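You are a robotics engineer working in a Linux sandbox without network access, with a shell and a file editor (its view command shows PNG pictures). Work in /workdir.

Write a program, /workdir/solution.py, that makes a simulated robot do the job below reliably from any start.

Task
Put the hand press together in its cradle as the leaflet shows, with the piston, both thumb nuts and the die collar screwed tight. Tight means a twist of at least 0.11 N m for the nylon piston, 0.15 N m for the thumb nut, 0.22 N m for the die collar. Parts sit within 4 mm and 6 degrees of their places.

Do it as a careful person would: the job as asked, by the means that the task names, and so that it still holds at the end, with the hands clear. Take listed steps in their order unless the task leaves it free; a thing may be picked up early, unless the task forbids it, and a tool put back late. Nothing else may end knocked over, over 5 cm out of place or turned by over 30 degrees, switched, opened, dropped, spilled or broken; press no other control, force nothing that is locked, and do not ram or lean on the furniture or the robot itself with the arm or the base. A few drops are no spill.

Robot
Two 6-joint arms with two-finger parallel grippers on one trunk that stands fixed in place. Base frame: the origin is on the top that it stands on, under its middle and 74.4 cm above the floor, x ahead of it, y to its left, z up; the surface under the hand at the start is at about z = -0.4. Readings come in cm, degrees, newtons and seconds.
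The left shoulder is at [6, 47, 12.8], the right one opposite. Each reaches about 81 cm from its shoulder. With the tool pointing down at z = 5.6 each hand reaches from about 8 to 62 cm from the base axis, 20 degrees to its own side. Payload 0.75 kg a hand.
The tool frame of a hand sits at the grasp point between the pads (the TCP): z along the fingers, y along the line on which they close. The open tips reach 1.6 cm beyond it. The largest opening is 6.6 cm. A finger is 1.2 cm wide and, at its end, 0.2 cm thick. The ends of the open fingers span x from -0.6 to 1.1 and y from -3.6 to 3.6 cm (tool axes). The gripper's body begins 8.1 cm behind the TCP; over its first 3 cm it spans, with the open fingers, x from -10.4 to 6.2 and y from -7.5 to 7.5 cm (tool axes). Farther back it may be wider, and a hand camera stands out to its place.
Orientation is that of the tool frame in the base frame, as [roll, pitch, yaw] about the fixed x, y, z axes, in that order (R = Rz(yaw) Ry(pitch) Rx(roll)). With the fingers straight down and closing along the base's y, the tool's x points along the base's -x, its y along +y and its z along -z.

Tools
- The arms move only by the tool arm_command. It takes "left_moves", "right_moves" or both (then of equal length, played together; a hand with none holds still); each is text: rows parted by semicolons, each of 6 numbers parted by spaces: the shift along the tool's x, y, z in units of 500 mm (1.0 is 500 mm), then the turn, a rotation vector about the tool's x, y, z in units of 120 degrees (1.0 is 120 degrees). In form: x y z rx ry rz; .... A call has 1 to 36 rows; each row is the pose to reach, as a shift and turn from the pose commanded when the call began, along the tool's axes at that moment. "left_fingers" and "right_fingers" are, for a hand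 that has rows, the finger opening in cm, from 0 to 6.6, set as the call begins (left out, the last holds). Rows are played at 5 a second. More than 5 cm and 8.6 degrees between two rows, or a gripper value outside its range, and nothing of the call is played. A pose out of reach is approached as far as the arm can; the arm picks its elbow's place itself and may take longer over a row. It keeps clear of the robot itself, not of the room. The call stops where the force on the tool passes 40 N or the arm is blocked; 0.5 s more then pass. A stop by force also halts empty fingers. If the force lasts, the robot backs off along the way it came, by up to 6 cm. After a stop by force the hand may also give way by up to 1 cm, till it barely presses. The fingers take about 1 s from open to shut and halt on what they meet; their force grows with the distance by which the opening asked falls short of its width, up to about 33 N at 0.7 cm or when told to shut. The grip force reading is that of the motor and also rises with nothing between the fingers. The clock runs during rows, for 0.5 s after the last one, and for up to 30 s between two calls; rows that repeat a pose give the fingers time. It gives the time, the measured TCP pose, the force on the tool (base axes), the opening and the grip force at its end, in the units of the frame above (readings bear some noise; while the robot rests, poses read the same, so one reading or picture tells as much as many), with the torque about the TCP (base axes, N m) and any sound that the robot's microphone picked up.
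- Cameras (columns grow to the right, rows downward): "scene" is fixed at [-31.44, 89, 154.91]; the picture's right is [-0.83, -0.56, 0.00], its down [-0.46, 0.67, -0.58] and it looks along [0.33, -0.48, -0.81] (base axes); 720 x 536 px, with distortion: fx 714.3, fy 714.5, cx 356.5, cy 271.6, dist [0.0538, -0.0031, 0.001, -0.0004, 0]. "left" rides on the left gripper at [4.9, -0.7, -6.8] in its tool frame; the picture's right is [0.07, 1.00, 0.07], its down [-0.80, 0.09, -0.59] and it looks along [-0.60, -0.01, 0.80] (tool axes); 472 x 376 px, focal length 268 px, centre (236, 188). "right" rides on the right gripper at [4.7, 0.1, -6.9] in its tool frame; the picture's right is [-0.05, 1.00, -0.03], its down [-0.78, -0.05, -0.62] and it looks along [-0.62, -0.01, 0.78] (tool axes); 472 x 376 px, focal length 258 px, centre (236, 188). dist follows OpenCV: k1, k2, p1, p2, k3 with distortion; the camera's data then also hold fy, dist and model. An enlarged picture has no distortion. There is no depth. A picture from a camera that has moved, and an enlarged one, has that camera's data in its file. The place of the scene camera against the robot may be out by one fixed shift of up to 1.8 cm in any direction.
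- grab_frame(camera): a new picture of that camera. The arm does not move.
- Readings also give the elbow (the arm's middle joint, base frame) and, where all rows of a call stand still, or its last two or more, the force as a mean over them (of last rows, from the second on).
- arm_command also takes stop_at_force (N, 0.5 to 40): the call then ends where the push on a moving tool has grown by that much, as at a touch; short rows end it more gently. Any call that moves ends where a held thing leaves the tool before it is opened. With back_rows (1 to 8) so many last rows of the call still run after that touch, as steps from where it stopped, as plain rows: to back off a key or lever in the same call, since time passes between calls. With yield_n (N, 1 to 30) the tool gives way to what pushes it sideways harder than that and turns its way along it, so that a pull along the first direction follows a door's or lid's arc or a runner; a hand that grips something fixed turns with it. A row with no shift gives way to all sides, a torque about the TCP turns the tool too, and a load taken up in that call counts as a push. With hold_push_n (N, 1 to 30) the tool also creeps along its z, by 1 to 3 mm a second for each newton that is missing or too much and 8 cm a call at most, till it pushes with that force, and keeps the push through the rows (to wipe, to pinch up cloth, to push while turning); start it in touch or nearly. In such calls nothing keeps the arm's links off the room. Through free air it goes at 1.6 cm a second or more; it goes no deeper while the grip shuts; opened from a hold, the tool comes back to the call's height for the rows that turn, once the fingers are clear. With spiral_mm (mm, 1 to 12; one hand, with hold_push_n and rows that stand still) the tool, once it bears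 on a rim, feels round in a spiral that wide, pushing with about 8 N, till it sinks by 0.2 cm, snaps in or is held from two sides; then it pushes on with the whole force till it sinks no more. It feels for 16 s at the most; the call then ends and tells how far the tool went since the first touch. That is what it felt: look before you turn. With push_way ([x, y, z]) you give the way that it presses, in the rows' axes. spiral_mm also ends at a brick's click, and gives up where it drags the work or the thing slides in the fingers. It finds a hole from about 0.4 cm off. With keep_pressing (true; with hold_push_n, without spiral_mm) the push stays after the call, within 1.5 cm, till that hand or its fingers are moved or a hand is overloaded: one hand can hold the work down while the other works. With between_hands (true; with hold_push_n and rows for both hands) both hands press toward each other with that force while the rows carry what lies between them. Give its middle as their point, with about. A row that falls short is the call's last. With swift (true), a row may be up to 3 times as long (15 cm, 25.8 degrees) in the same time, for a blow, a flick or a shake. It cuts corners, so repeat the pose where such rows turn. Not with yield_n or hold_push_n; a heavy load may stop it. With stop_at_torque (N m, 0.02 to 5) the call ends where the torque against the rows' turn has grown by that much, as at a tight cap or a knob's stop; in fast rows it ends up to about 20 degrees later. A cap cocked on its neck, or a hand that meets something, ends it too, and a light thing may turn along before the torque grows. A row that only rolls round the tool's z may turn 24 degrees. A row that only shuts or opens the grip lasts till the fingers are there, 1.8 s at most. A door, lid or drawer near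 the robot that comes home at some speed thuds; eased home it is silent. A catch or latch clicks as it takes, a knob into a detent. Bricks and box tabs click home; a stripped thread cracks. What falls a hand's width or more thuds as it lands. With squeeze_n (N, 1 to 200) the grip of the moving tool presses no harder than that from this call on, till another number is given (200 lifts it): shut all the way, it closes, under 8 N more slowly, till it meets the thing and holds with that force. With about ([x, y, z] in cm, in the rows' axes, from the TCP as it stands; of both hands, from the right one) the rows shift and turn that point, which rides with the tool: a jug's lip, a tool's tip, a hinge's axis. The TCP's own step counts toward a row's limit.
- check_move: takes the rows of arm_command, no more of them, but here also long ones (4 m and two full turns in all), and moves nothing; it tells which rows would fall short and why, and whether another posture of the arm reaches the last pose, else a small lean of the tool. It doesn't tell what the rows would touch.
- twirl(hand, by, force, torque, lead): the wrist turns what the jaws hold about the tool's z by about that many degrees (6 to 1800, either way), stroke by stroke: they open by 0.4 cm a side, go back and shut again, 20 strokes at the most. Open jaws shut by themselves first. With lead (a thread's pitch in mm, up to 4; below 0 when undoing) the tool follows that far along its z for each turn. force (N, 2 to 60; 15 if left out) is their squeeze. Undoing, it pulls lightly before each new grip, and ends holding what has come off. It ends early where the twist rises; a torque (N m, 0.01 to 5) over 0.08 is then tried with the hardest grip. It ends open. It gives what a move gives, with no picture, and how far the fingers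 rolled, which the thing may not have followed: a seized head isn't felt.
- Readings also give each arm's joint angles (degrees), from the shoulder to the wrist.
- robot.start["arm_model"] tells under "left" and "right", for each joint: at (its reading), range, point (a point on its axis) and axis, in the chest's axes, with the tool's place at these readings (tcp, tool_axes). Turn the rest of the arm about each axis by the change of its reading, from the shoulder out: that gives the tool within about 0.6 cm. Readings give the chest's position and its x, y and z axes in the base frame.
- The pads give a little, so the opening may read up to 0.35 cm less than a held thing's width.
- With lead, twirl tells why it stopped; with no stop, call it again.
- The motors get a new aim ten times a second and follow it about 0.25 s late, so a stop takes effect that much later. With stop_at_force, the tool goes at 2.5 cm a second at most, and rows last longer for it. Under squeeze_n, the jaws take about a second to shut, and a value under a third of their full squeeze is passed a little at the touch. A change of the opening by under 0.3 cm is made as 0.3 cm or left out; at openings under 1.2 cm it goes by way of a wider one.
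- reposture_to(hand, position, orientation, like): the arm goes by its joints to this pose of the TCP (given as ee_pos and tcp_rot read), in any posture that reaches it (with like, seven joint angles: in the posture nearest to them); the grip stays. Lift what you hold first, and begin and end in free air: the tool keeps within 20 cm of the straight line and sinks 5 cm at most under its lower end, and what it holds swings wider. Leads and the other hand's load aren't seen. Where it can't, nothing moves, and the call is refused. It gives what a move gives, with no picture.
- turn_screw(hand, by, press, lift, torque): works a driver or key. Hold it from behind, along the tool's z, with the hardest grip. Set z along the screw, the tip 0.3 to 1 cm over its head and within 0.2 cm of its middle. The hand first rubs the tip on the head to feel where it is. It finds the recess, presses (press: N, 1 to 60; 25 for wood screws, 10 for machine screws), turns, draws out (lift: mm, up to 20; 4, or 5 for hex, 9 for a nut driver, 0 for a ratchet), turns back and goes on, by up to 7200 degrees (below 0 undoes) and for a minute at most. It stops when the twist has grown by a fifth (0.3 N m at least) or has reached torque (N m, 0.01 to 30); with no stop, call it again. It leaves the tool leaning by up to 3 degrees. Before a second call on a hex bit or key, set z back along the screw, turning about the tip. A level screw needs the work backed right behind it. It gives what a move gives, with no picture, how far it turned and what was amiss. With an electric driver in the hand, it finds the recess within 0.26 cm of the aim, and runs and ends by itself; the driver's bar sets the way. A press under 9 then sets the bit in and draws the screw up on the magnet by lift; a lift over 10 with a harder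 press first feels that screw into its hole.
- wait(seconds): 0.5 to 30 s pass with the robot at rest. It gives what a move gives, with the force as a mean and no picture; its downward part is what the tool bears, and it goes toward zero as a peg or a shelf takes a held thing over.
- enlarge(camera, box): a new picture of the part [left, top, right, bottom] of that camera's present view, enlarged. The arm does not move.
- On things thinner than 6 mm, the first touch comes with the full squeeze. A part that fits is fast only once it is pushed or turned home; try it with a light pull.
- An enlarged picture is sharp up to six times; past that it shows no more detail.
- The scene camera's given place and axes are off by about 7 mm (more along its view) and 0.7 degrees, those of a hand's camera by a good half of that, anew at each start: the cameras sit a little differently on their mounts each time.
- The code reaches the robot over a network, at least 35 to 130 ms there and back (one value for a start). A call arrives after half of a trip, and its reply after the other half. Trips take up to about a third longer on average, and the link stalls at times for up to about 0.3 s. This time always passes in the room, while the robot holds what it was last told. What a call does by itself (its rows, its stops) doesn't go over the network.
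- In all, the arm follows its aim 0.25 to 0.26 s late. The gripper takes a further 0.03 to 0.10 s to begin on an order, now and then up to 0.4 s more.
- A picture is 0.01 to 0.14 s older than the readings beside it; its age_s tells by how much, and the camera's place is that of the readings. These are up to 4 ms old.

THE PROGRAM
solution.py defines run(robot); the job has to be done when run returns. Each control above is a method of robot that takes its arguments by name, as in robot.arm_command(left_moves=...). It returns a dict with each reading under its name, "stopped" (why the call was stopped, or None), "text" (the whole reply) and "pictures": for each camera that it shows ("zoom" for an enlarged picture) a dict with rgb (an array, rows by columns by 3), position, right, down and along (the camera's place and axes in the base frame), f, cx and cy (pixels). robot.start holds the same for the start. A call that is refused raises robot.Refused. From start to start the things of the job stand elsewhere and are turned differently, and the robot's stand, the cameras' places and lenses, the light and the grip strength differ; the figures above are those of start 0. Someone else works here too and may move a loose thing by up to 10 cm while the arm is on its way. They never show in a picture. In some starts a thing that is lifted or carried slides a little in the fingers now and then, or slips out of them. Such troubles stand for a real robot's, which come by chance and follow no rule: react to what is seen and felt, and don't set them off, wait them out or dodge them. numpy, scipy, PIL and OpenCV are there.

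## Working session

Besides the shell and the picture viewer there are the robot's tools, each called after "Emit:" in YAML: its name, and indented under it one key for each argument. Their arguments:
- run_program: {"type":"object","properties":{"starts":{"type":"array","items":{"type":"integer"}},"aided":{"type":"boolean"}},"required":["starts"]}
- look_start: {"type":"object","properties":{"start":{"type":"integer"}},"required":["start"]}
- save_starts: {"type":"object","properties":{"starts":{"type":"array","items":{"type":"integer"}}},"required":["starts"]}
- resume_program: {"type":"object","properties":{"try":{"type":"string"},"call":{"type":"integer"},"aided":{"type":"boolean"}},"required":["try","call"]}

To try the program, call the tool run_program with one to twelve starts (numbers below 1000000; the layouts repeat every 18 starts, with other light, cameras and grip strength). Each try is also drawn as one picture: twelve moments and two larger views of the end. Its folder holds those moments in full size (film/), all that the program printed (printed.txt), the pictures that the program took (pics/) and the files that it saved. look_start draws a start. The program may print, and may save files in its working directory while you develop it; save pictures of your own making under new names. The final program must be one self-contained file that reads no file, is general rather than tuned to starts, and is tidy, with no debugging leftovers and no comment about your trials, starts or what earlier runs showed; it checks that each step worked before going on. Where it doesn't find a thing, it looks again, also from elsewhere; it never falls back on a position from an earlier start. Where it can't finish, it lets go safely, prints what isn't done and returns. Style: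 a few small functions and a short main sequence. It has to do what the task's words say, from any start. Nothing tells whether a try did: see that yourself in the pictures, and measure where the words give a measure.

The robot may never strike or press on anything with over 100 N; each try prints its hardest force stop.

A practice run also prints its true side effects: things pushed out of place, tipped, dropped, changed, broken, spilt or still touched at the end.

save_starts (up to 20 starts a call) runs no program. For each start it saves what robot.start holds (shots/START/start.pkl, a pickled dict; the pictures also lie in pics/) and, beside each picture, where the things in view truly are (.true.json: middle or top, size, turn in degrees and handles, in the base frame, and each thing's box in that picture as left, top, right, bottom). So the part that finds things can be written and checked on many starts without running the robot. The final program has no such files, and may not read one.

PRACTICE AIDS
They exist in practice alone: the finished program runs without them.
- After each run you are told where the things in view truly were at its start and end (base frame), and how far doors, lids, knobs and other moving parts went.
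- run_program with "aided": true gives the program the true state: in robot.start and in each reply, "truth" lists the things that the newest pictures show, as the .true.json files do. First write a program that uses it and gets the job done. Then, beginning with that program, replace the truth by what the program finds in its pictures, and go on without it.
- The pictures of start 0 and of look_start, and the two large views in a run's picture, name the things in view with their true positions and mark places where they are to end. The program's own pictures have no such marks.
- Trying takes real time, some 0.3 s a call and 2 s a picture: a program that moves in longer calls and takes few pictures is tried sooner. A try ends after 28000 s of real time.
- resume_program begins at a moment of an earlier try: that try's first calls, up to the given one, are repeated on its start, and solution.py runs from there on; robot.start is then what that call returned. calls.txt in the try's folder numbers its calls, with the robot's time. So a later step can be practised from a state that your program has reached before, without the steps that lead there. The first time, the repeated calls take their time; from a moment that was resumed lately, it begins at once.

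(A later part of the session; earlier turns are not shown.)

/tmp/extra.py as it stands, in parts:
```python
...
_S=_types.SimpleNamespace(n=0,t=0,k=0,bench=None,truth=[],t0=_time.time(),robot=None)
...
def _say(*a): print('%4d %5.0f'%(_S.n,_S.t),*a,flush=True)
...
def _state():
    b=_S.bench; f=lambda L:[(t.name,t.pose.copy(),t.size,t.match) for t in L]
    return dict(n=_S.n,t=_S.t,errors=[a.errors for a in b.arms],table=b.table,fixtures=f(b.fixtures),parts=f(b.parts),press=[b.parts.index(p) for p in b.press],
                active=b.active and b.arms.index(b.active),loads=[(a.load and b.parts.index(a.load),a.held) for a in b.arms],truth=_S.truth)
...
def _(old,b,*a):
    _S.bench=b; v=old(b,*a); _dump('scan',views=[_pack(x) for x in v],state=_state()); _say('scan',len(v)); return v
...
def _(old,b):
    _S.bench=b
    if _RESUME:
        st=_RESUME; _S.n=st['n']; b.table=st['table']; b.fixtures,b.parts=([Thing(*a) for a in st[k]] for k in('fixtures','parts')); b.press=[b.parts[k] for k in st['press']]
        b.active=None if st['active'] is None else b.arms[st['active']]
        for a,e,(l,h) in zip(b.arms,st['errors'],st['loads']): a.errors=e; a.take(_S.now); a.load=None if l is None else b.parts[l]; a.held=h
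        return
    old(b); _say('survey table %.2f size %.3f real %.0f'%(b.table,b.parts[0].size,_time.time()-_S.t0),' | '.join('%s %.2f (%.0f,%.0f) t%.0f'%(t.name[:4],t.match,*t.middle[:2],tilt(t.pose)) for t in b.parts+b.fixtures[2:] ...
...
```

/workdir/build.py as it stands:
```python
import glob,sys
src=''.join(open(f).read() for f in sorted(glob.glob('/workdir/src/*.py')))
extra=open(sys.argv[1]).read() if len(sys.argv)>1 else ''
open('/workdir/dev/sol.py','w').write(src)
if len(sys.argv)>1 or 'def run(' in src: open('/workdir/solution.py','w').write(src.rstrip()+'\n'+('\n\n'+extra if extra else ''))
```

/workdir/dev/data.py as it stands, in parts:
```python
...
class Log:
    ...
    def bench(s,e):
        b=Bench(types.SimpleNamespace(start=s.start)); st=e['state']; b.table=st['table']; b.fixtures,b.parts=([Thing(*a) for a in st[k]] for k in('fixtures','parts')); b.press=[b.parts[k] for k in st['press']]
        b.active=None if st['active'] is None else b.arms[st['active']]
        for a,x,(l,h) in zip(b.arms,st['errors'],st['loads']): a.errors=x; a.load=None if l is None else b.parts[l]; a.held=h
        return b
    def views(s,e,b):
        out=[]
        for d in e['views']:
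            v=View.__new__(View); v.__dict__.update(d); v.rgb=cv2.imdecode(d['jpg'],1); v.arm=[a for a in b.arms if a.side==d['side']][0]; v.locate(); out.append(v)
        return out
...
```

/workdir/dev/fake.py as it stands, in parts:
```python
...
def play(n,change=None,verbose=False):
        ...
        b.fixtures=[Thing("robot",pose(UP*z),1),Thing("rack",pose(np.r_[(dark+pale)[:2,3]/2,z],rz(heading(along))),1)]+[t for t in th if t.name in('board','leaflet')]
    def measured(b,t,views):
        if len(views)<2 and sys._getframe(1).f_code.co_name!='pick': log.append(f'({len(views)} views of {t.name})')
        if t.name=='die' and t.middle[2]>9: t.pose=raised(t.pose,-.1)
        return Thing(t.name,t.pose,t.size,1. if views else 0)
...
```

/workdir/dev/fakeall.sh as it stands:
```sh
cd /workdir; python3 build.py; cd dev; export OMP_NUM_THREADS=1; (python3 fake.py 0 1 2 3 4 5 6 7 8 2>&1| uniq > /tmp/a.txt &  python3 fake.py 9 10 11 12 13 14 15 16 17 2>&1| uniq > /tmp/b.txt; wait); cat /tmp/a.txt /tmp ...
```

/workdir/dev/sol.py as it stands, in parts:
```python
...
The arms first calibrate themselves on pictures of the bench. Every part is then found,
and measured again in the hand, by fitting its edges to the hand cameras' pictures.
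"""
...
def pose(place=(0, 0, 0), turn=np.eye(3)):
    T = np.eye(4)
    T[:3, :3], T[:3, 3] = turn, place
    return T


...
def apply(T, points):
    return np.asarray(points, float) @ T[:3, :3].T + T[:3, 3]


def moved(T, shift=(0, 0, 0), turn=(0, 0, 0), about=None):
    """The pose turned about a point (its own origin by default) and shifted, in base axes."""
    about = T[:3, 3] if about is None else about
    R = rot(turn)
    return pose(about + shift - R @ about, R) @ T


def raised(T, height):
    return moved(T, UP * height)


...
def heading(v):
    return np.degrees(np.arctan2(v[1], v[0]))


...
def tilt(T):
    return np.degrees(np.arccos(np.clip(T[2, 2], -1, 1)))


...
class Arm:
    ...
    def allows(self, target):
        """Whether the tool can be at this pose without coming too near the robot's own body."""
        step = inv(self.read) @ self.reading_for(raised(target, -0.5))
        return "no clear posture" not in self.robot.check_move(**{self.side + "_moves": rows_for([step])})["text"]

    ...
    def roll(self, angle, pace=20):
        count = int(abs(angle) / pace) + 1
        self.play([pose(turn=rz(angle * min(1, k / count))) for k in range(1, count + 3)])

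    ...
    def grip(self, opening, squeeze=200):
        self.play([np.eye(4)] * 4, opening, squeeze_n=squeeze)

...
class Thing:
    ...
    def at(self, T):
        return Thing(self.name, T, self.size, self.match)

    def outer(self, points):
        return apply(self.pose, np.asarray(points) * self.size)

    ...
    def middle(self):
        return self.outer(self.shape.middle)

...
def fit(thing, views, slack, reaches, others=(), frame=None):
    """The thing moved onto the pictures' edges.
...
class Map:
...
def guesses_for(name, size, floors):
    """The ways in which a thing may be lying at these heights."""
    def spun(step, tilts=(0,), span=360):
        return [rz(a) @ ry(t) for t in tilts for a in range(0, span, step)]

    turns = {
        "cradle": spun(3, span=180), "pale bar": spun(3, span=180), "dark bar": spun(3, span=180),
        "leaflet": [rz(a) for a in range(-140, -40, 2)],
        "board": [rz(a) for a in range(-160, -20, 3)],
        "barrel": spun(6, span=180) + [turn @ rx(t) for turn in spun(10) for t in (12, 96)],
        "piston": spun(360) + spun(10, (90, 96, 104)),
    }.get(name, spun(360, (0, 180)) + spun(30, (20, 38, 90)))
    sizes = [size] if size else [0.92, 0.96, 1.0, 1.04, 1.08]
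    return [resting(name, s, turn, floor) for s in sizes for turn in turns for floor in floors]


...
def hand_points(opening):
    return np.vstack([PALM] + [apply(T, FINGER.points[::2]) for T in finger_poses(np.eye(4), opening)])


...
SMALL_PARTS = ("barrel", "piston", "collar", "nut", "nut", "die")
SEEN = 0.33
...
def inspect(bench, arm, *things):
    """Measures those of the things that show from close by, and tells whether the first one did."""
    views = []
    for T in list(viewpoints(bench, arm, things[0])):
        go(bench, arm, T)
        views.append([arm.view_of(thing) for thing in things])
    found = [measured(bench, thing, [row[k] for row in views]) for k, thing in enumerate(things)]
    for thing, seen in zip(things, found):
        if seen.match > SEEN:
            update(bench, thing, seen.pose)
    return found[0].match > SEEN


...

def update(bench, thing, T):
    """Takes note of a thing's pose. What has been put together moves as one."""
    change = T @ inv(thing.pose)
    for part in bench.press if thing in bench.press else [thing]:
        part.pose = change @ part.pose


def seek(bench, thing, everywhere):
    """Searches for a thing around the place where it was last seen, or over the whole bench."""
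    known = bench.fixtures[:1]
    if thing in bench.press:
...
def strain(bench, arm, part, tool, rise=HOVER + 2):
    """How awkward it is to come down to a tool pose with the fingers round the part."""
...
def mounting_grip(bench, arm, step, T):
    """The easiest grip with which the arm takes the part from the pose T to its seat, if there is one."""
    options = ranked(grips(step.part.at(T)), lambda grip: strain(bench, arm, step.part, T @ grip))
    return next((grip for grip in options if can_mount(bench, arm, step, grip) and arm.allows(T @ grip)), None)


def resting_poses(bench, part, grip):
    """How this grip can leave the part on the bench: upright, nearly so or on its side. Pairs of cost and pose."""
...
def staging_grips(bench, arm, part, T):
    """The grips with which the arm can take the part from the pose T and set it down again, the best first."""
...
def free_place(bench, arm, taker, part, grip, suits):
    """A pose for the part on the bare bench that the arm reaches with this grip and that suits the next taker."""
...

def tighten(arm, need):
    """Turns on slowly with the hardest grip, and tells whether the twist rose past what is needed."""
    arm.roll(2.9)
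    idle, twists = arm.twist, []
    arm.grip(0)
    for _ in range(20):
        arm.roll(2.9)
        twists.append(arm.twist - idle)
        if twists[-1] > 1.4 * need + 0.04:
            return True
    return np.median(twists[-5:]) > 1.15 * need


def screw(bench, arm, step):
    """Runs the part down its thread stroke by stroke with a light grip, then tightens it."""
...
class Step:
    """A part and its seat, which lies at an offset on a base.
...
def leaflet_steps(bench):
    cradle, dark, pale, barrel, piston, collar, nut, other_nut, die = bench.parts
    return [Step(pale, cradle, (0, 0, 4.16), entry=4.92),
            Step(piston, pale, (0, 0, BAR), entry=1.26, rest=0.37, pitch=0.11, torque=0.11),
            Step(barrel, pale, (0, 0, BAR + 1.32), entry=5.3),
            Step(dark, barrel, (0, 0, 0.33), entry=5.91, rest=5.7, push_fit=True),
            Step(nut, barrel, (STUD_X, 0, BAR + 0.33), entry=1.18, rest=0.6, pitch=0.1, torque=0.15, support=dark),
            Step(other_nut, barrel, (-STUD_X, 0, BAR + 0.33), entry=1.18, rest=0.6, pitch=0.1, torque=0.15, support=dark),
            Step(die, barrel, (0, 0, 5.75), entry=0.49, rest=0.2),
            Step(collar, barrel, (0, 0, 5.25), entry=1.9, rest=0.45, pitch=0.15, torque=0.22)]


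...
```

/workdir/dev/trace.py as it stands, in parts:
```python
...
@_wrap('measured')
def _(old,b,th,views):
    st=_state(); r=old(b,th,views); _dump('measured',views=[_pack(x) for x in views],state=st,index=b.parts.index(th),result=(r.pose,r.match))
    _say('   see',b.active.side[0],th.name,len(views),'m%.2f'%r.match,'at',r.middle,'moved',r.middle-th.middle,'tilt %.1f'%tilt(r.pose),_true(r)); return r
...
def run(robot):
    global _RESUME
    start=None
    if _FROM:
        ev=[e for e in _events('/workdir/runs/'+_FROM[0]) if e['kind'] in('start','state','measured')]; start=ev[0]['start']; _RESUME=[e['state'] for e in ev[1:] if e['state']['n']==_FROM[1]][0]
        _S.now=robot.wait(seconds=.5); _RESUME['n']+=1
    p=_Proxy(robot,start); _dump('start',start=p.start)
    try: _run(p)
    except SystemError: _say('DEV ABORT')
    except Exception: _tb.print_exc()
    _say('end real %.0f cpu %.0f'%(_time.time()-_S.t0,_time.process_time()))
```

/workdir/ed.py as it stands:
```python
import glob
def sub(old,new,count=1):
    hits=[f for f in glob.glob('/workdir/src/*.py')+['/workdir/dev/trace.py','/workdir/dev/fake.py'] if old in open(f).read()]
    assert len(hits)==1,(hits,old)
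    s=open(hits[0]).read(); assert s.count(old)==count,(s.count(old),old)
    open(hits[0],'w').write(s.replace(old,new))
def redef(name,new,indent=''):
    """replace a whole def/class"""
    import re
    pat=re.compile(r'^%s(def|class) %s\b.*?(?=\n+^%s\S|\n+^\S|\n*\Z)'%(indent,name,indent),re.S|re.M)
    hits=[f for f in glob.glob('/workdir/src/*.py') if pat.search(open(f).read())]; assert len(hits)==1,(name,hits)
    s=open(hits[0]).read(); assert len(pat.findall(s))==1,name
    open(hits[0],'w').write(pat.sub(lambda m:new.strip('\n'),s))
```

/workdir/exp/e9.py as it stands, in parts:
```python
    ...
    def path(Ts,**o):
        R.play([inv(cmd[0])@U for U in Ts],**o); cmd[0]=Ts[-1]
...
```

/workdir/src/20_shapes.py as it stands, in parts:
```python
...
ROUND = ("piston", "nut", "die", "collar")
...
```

```bash
cd /workdir && cat > /tmp/e.py <<'EOF'
import sys; sys.path.insert(0,'/workdir')
from ed import *
sub('rest=0.6, pitch=0.1, torque=0.15','rest=0.6, pitch=0.08, torque=0.15',2)
sub('Step(die, barrel, (0, 0, 5.75), entry=0.49, rest=0.2)','Step(die, barrel, (0, 0, 5.75), entry=0.49, rest=0.2, support=dark)')
sub('Step(collar, barrel, (0, 0, 5.25), entry=1.9, rest=0.45, pitch=0.15, torque=0.22)','Step(collar, die, (0, 0, -0.5), entry=1.9, rest=0.45, pitch=0.15, torque=0.22, support=dark)')
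redef('update','''
def update(bench, thing, T):
    """Takes note of a thing's pose. What has been put together moves as one."""
    if thing not in bench.press:
        thing.pose = T
        return
    change = pose((T - thing.pose)[:3, 3]) if thing.name in ROUND else T @ inv(thing.pose)
    for part in bench.press:
        part.pose = change @ part.pose
''')
redef('tighten','''
def tighten(arm, need):
    """Turns on slowly with the hardest grip, and tells whether the twist rose past what is needed."""
    def twist():
        arm.roll(2.9)
        return arm.twist

    idle = np.mean([twist() for _ in range(3)])
    arm.grip(0)
    twists = [0]
    while len(twists) < 20 and min(twists[-2:]) < 1.35 * need + 0.04:
        twists.append(twist() - idle)
    return len(twists) < 20 or np.median(twists[-7:]) > 1.2 * need
''')
redef('measured','''
def measured(bench, thing, views, any_way_up=False):
    """The thing fitted to close views. A loose part may lie in another way than it seemed to."""
    others = [other for other in bench.parts
              if other is not thing and norm(other.middle - thing.middle) < other.radius + thing.radius + 3]
    lean = 1 if thing in bench.press else 8
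    slack, reaches = [0.5, 0.5, 0.3, lean, lean, lean, 0.001], [0.8, 0.5, 0.3, 0.2, 0.15, 0.15]
    best = fit(thing, views, slack, reaches, others)
    if any_way_up and (best.match < 0.6 or tilt(best.pose) > 5 and thing.name != "piston"):
        floor = thing.outer(thing.shape.corners)[:, 2].min()
        guesses = [fit(guess.at(moved(guess.pose, thing.middle * (1, 1, 0))), views, slack, reaches[:3], others)
                   for guess in guesses_for(thing.name, thing.size, [floor])]
        for guess in sorted(guesses, key=lambda guess: -guess.match)[:3]:
            other = fit(guess, views, slack, reaches, others)
            best = other if other.match > max(best.match + 0.03, SEEN + 0.15) else best
    return best
''')
sub('''    found = [measured(bench, thing, [row[k] for row in views]) for k, thing in enumerate(things)]
''','''    found = [measured(bench, thing, [row[k] for row in views], thing.name in SMALL_PARTS and thing.middle[2] < 5)
             for k, thing in enumerate(things)]
''')
sub('''        "piston": spun(360) + spun(10, (90, 96, 104)),
''','''        "piston": spun(360) + spun(10, (90, 96, 104)),
        "die": spun(360) + spun(30, (20, 38, 55, 90)),
''')
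sub('''def _(old,b,th,views):
    st=_state(); r=old(b,th,views);''','''def _(old,b,th,views,*a):
    st=_state(); r=old(b,th,views,*a);''')
sub('def measured(b,t,views):','def measured(b,t,views,*a):')
sub("_say('end real %.0f cpu %.0f'%(_time.time()-_S.t0,_time.process_time()))","import resource; _say('end real %.0f cpu %.0f rss %.0f'%(_time.time()-_S.t0,_time.process_time(),resource.getrusage(0).ru_maxrss/1e3))")
EOF
python3 /tmp/e.py && time bash dev/fakeall.sh; free -m; nproc
```

```text
L0 t1435 c792+23 cpu11 L:pale R:pist/45 s3.9 >(15,-27) R:pist R:barr L:dark R:nut R:nut R:die R:coll OK
L1 t1736 c959+51 cpu20 L:pale R:pist/45 s5.9 >(12,-9) L:pist R:barr [room 0.9 [ 37.6 -17.6   8.4]->[11.9 -2.7  8.6]] >(12,-3) [room 0.9 [11.9 -2.7  5.2]->[ 24. -44.  26.]] L:barr L:dark R:nut [room 0.9 [ 20.6 -24.1   5. ]->[11.9 -2.7  5.3]] >(12,-3) [room 0.9 [11.9 -2.7  3.9]->[ 24. -44.  26.]] L:nut R:nut R:die [room 0.9 [ 25.  -34.5   4.9]->[11.9 -2.7  5.1]] >(12,-3) [room 0.9 [11.9 -2.7  4.7]->[ 24. -44.  26.]] L:die R:coll [room 0.8 [ 38.9 -35.4   5.6]->[11.9 -2.7  5. ]] >(12,-3) [room 0.9 [11.9 -2.7  4.6]->[ 24. -44.  26.]] L:coll OK
L2 t1477 c826+41 cpu12 L:pale >(15,-12) R:pale s5.4 R:pist/55 >(24,-42) R:pist R:barr L:dark >(15,-12) R:dark s5.4 R:nut s3.0 R:nut R:die R:coll OK
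L3 t1430 c758+37 cpu12 L:pale >(12,-6) R:pale s5.3 R:pist/65 >(21,-24) R:pist R:barr L:dark >(12,-6) R:dark s5.3 R:nut R:nut R:die R:coll OK
L4 t1476 c830+39 cpu12 L:pale >(15,-9) R:pale s5.6 R:pist/65 >(24,-39) R:pist R:barr L:dark >(15,-9) R:dark s5.6 R:nut R:nut R:die R:coll OK
L5 t1713 c898+51 cpu20 L:pale R:pist/65 s4.1 [room 0.6 [ 45.4 -32.9   7.8]->[14.7 -3.3  7.4]] >(15,-3) L:pist R:barr >(15,-0) L:barr L:dark R:nut R:nut >(15,-0) L:nut R:die >(15,-0) L:die R:coll >(15,-0) L:coll OK
L6 t1497 c838+41 cpu12 L:pale >(15,-9) R:pale s5.5 R:pist/55 s5.1 >(24,-42) R:pist R:barr L:dark >(15,-9) R:dark s5.5 R:nut R:nut R:die R:coll OK
L7 t1470 c809+23 cpu11 L:pale R:pist/55 s5.5 >(21,-30) R:pist R:barr L:dark R:nut R:nut R:die R:coll OK
L8 t1599 c835+51 cpu18 L:pale R:pist/55 >(12,-3) L:pist R:barr >(12,-3) L:barr L:dark R:nut [room 0.9 [ 32.2 -25.5   6.1]->[11.9 -2.7  5.4]] >(12,-3) [room 0.8 [11.9 -2.7  4. ]->[ 24. -44.  26.]] L:nut R:nut R:die/35 s4.1 >(15,-3) L:die R:coll [room 0.9 [ 31.  -35.8   5.3]->[11.9 -2.7  5.2]] >(12,-3) [room 0.9 [11.9 -2.7  4.8]->[ 24. -44.  26.]] L:coll s3.4 OK
L9 t1567 c843+40 cpu16 L:pale R:pist/90 >(45,-42)t90 R:pist/65 s4.7 >(45,-42) R:pist R:barr [room 0.9 [ 39.  -32.1   9.1]->[11.9 -2.7  7.3]] >(12,-3) [room 0.9 [11.9 -2.7  3.9]->[ 24. -44.  26.]] L:barr L:dark R:nut R:nut [room 0.9 [ 37.1 -37.9   5.9]->[11.9 -2.7  4.1]] >(12,-3) [room 0.9 [11.9 -2.7  2.7]->[ 24. -44.  26.]] L:nut R:die R:coll OK
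L10 t1726 c933+58 cpu19 L:pale R:pist/65 s4.2 >(15,-0) L:pist R:barr >(15,-0) L:barr L:dark R:nut >(15,-0) L:nut R:nut/20 s3.2 >(15,-0) L:nut R:die >(15,-0) L:die R:coll >(15,-0) L:coll s3.4 OK
L11 t1402 c735+25 cpu11 L:pale R:pist/55 >(18,-30) R:pist R:barr L:dark R:nut R:nut R:die R:coll OK
L12 t1652 c867+54 cpu19 L:pale R:pist/90 >(18,-30)t90 R:pist/65 s4.9 >(18,-30) R:pist R:barr >(15,-0) L:barr L:dark R:nut R:nut >(15,-0) L:nut R:die >(15,-0) L:die R:coll >(15,-0) L:coll s3.3 OK
L13 t1598 c846+51 cpu19 L:pale R:pist/45 s7.5 >(18,-0) L:pist R:barr >(15,-0) L:barr L:dark R:nut >(15,-0) L:nut R:nut R:die >(15,-0) L:die R:coll >(15,-0) L:coll s3.6 OK
L14 t1505 c839+37 cpu13 L:pale >(12,-15) R:pale s5.3 R:pist/55 >(42,-27) R:pist R:barr L:dark >(12,-15) R:dark s5.3 R:nut R:nut R:die R:coll OK
L15 t1388 c725+23 cpu11 L:pale R:pist/45 s4.1 >(15,-27) R:pist R:barr L:dark R:nut R:nut R:die R:coll OK
L16 t1567 c806+66 cpu25 L:pale R:pist/55 s3.8 >(12,-3) L:pist R:barr >(15,-0) L:barr L:dark R:nut >(15,-0) L:nut R:nut R:die >(15,-0) L:die 
    !! collar: there is no way to take hold of the collar 
    !! Stopped, as the collar could not be fitted. Not fitted: collar.
L17 t1642 c836+51 cpu20 L:pale R:pist/45 s3.4 >(21,18) L:pist R:barr >(12,6) L:barr L:dark R:nut >(12,3) L:nut R:nut R:die >(12,-0) L:die R:coll >(12,-0) L:coll s3.1 OK
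               total        used        free      shared  buff/cache   available
Mem:            3984         339        3573          13         300        3644
Swap:              0           0           0
2
real	2m33.074s
user	4m39.968s
sys	0m0.338s
```

```bash
cd /workdir/dev && cat > /tmp/t.py <<'EOF'
import sys; sys.path.insert(0,'/workdir/dev')
import fake; from fake import *
old=sol.stage
def st(b,arm,builder,step):
    p=step.part
    if p.name=='collar':
        print([(t.name,t.middle) for t in b.parts+b.fixtures])
        for G in staging_grips(b,arm,p,p.pose)[:40]:
            T=p.pose@G
            def suits(T): return all(mounting_grip(b, builder, step, raised(T, height)) is not None for height in (4, 0))
            ok=arm.allows(T)
            print('lean %.0f dir %.0f x %.0f'%(180-tilt(T),heading(-T[:3,2]),heading(T[:3,0])),'strain %.1f'%strain(b,arm,p,T),ok,'%.1f'%norm(apply(T,hand_points(6.6))-arm.pivots[0]*(1,1,0),axis=1).min(),[(round(c,1),round(tilt(R))) for c,R in resting_poses(b,p,G)], ok and free_place(b,arm,builder,p,G,suits) is not None)
        raise SystemExit
    return old(b,arm,builder,step)
sol.stage=st
play(124)
EOF
python3 /tmp/t.py; cat ../runs/033_start16/printed.txt | cut -c1-200 | head -60
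```

```text
[('cradle', array([28.5,  6.8,  4. ])), ('dark bar', array([28.5,  6.8,  7.1])), ('pale bar', array([28.5,  6.8,  4.9])), ('barrel', array([28.5,  6.8,  9.2])), ('piston', array([28.5,  6.8,  8.1])), ('collar', array([ 17. , -38.1,   0.3])), ('nut', array([29.1, 11.6,  8.5])), ('nut', array([27.9,  2.1,  8.5])), ('die', array([28.5,  6.8, 12.6])), ('robot', array([ 2.8,  0. , 29.1])), ('rack', array([33. , 46.2,  0.3])), ('leaflet', array([56.4, -0.3, 13.3])), ('board', array([ 28.6, -24.4,   0.6]))]
lean 17 dir 8 x -166 strain 5.4 False 12.3 [(np.float64(4.3), 0), (np.float64(7.3), 14), (np.float64(8.8), 14)] False
lean 32 dir 11 x -166 strain 6.8 False 12.3 [(np.float64(5.3), 0), (np.float64(8.1), 14), (np.float64(47.8), 90)] False
[16.7, -38.3, 0.4]
-0.3526923076923083 0.9807692307692308
6.6 0 140- -159- -129- -99- -69- -39- -9- 20- 50- 80- 110-
6.6 20 140- -129- -99- -69- -39- 50- 80- 110-
6.6 -20 140- -129- -99- -69- -39- -9+ 20+ 50- 80- 110-
6.6 35 -129- -99- -69- 50- 80- 110-
6.6 -35 -129- -99- -69- -39+ -9+ 20+ 50+ 80- 110-
4.9 0 140- -159- -129- -99- -69- -39- -9- 20- 50- 80- 110-
4.9 20 140- -129- -99- -69- -39- 50- 80- 110-
4.9 -20 140- -129- -99- -69- -39- -9+ 20+ 50- 80- 110-
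4.9 35 -129+ -99- -69- 50- 80- 110-
4.9 -35 -129- -99- -69- -39+ -9+ 20+ 50+ 80- 110-
```

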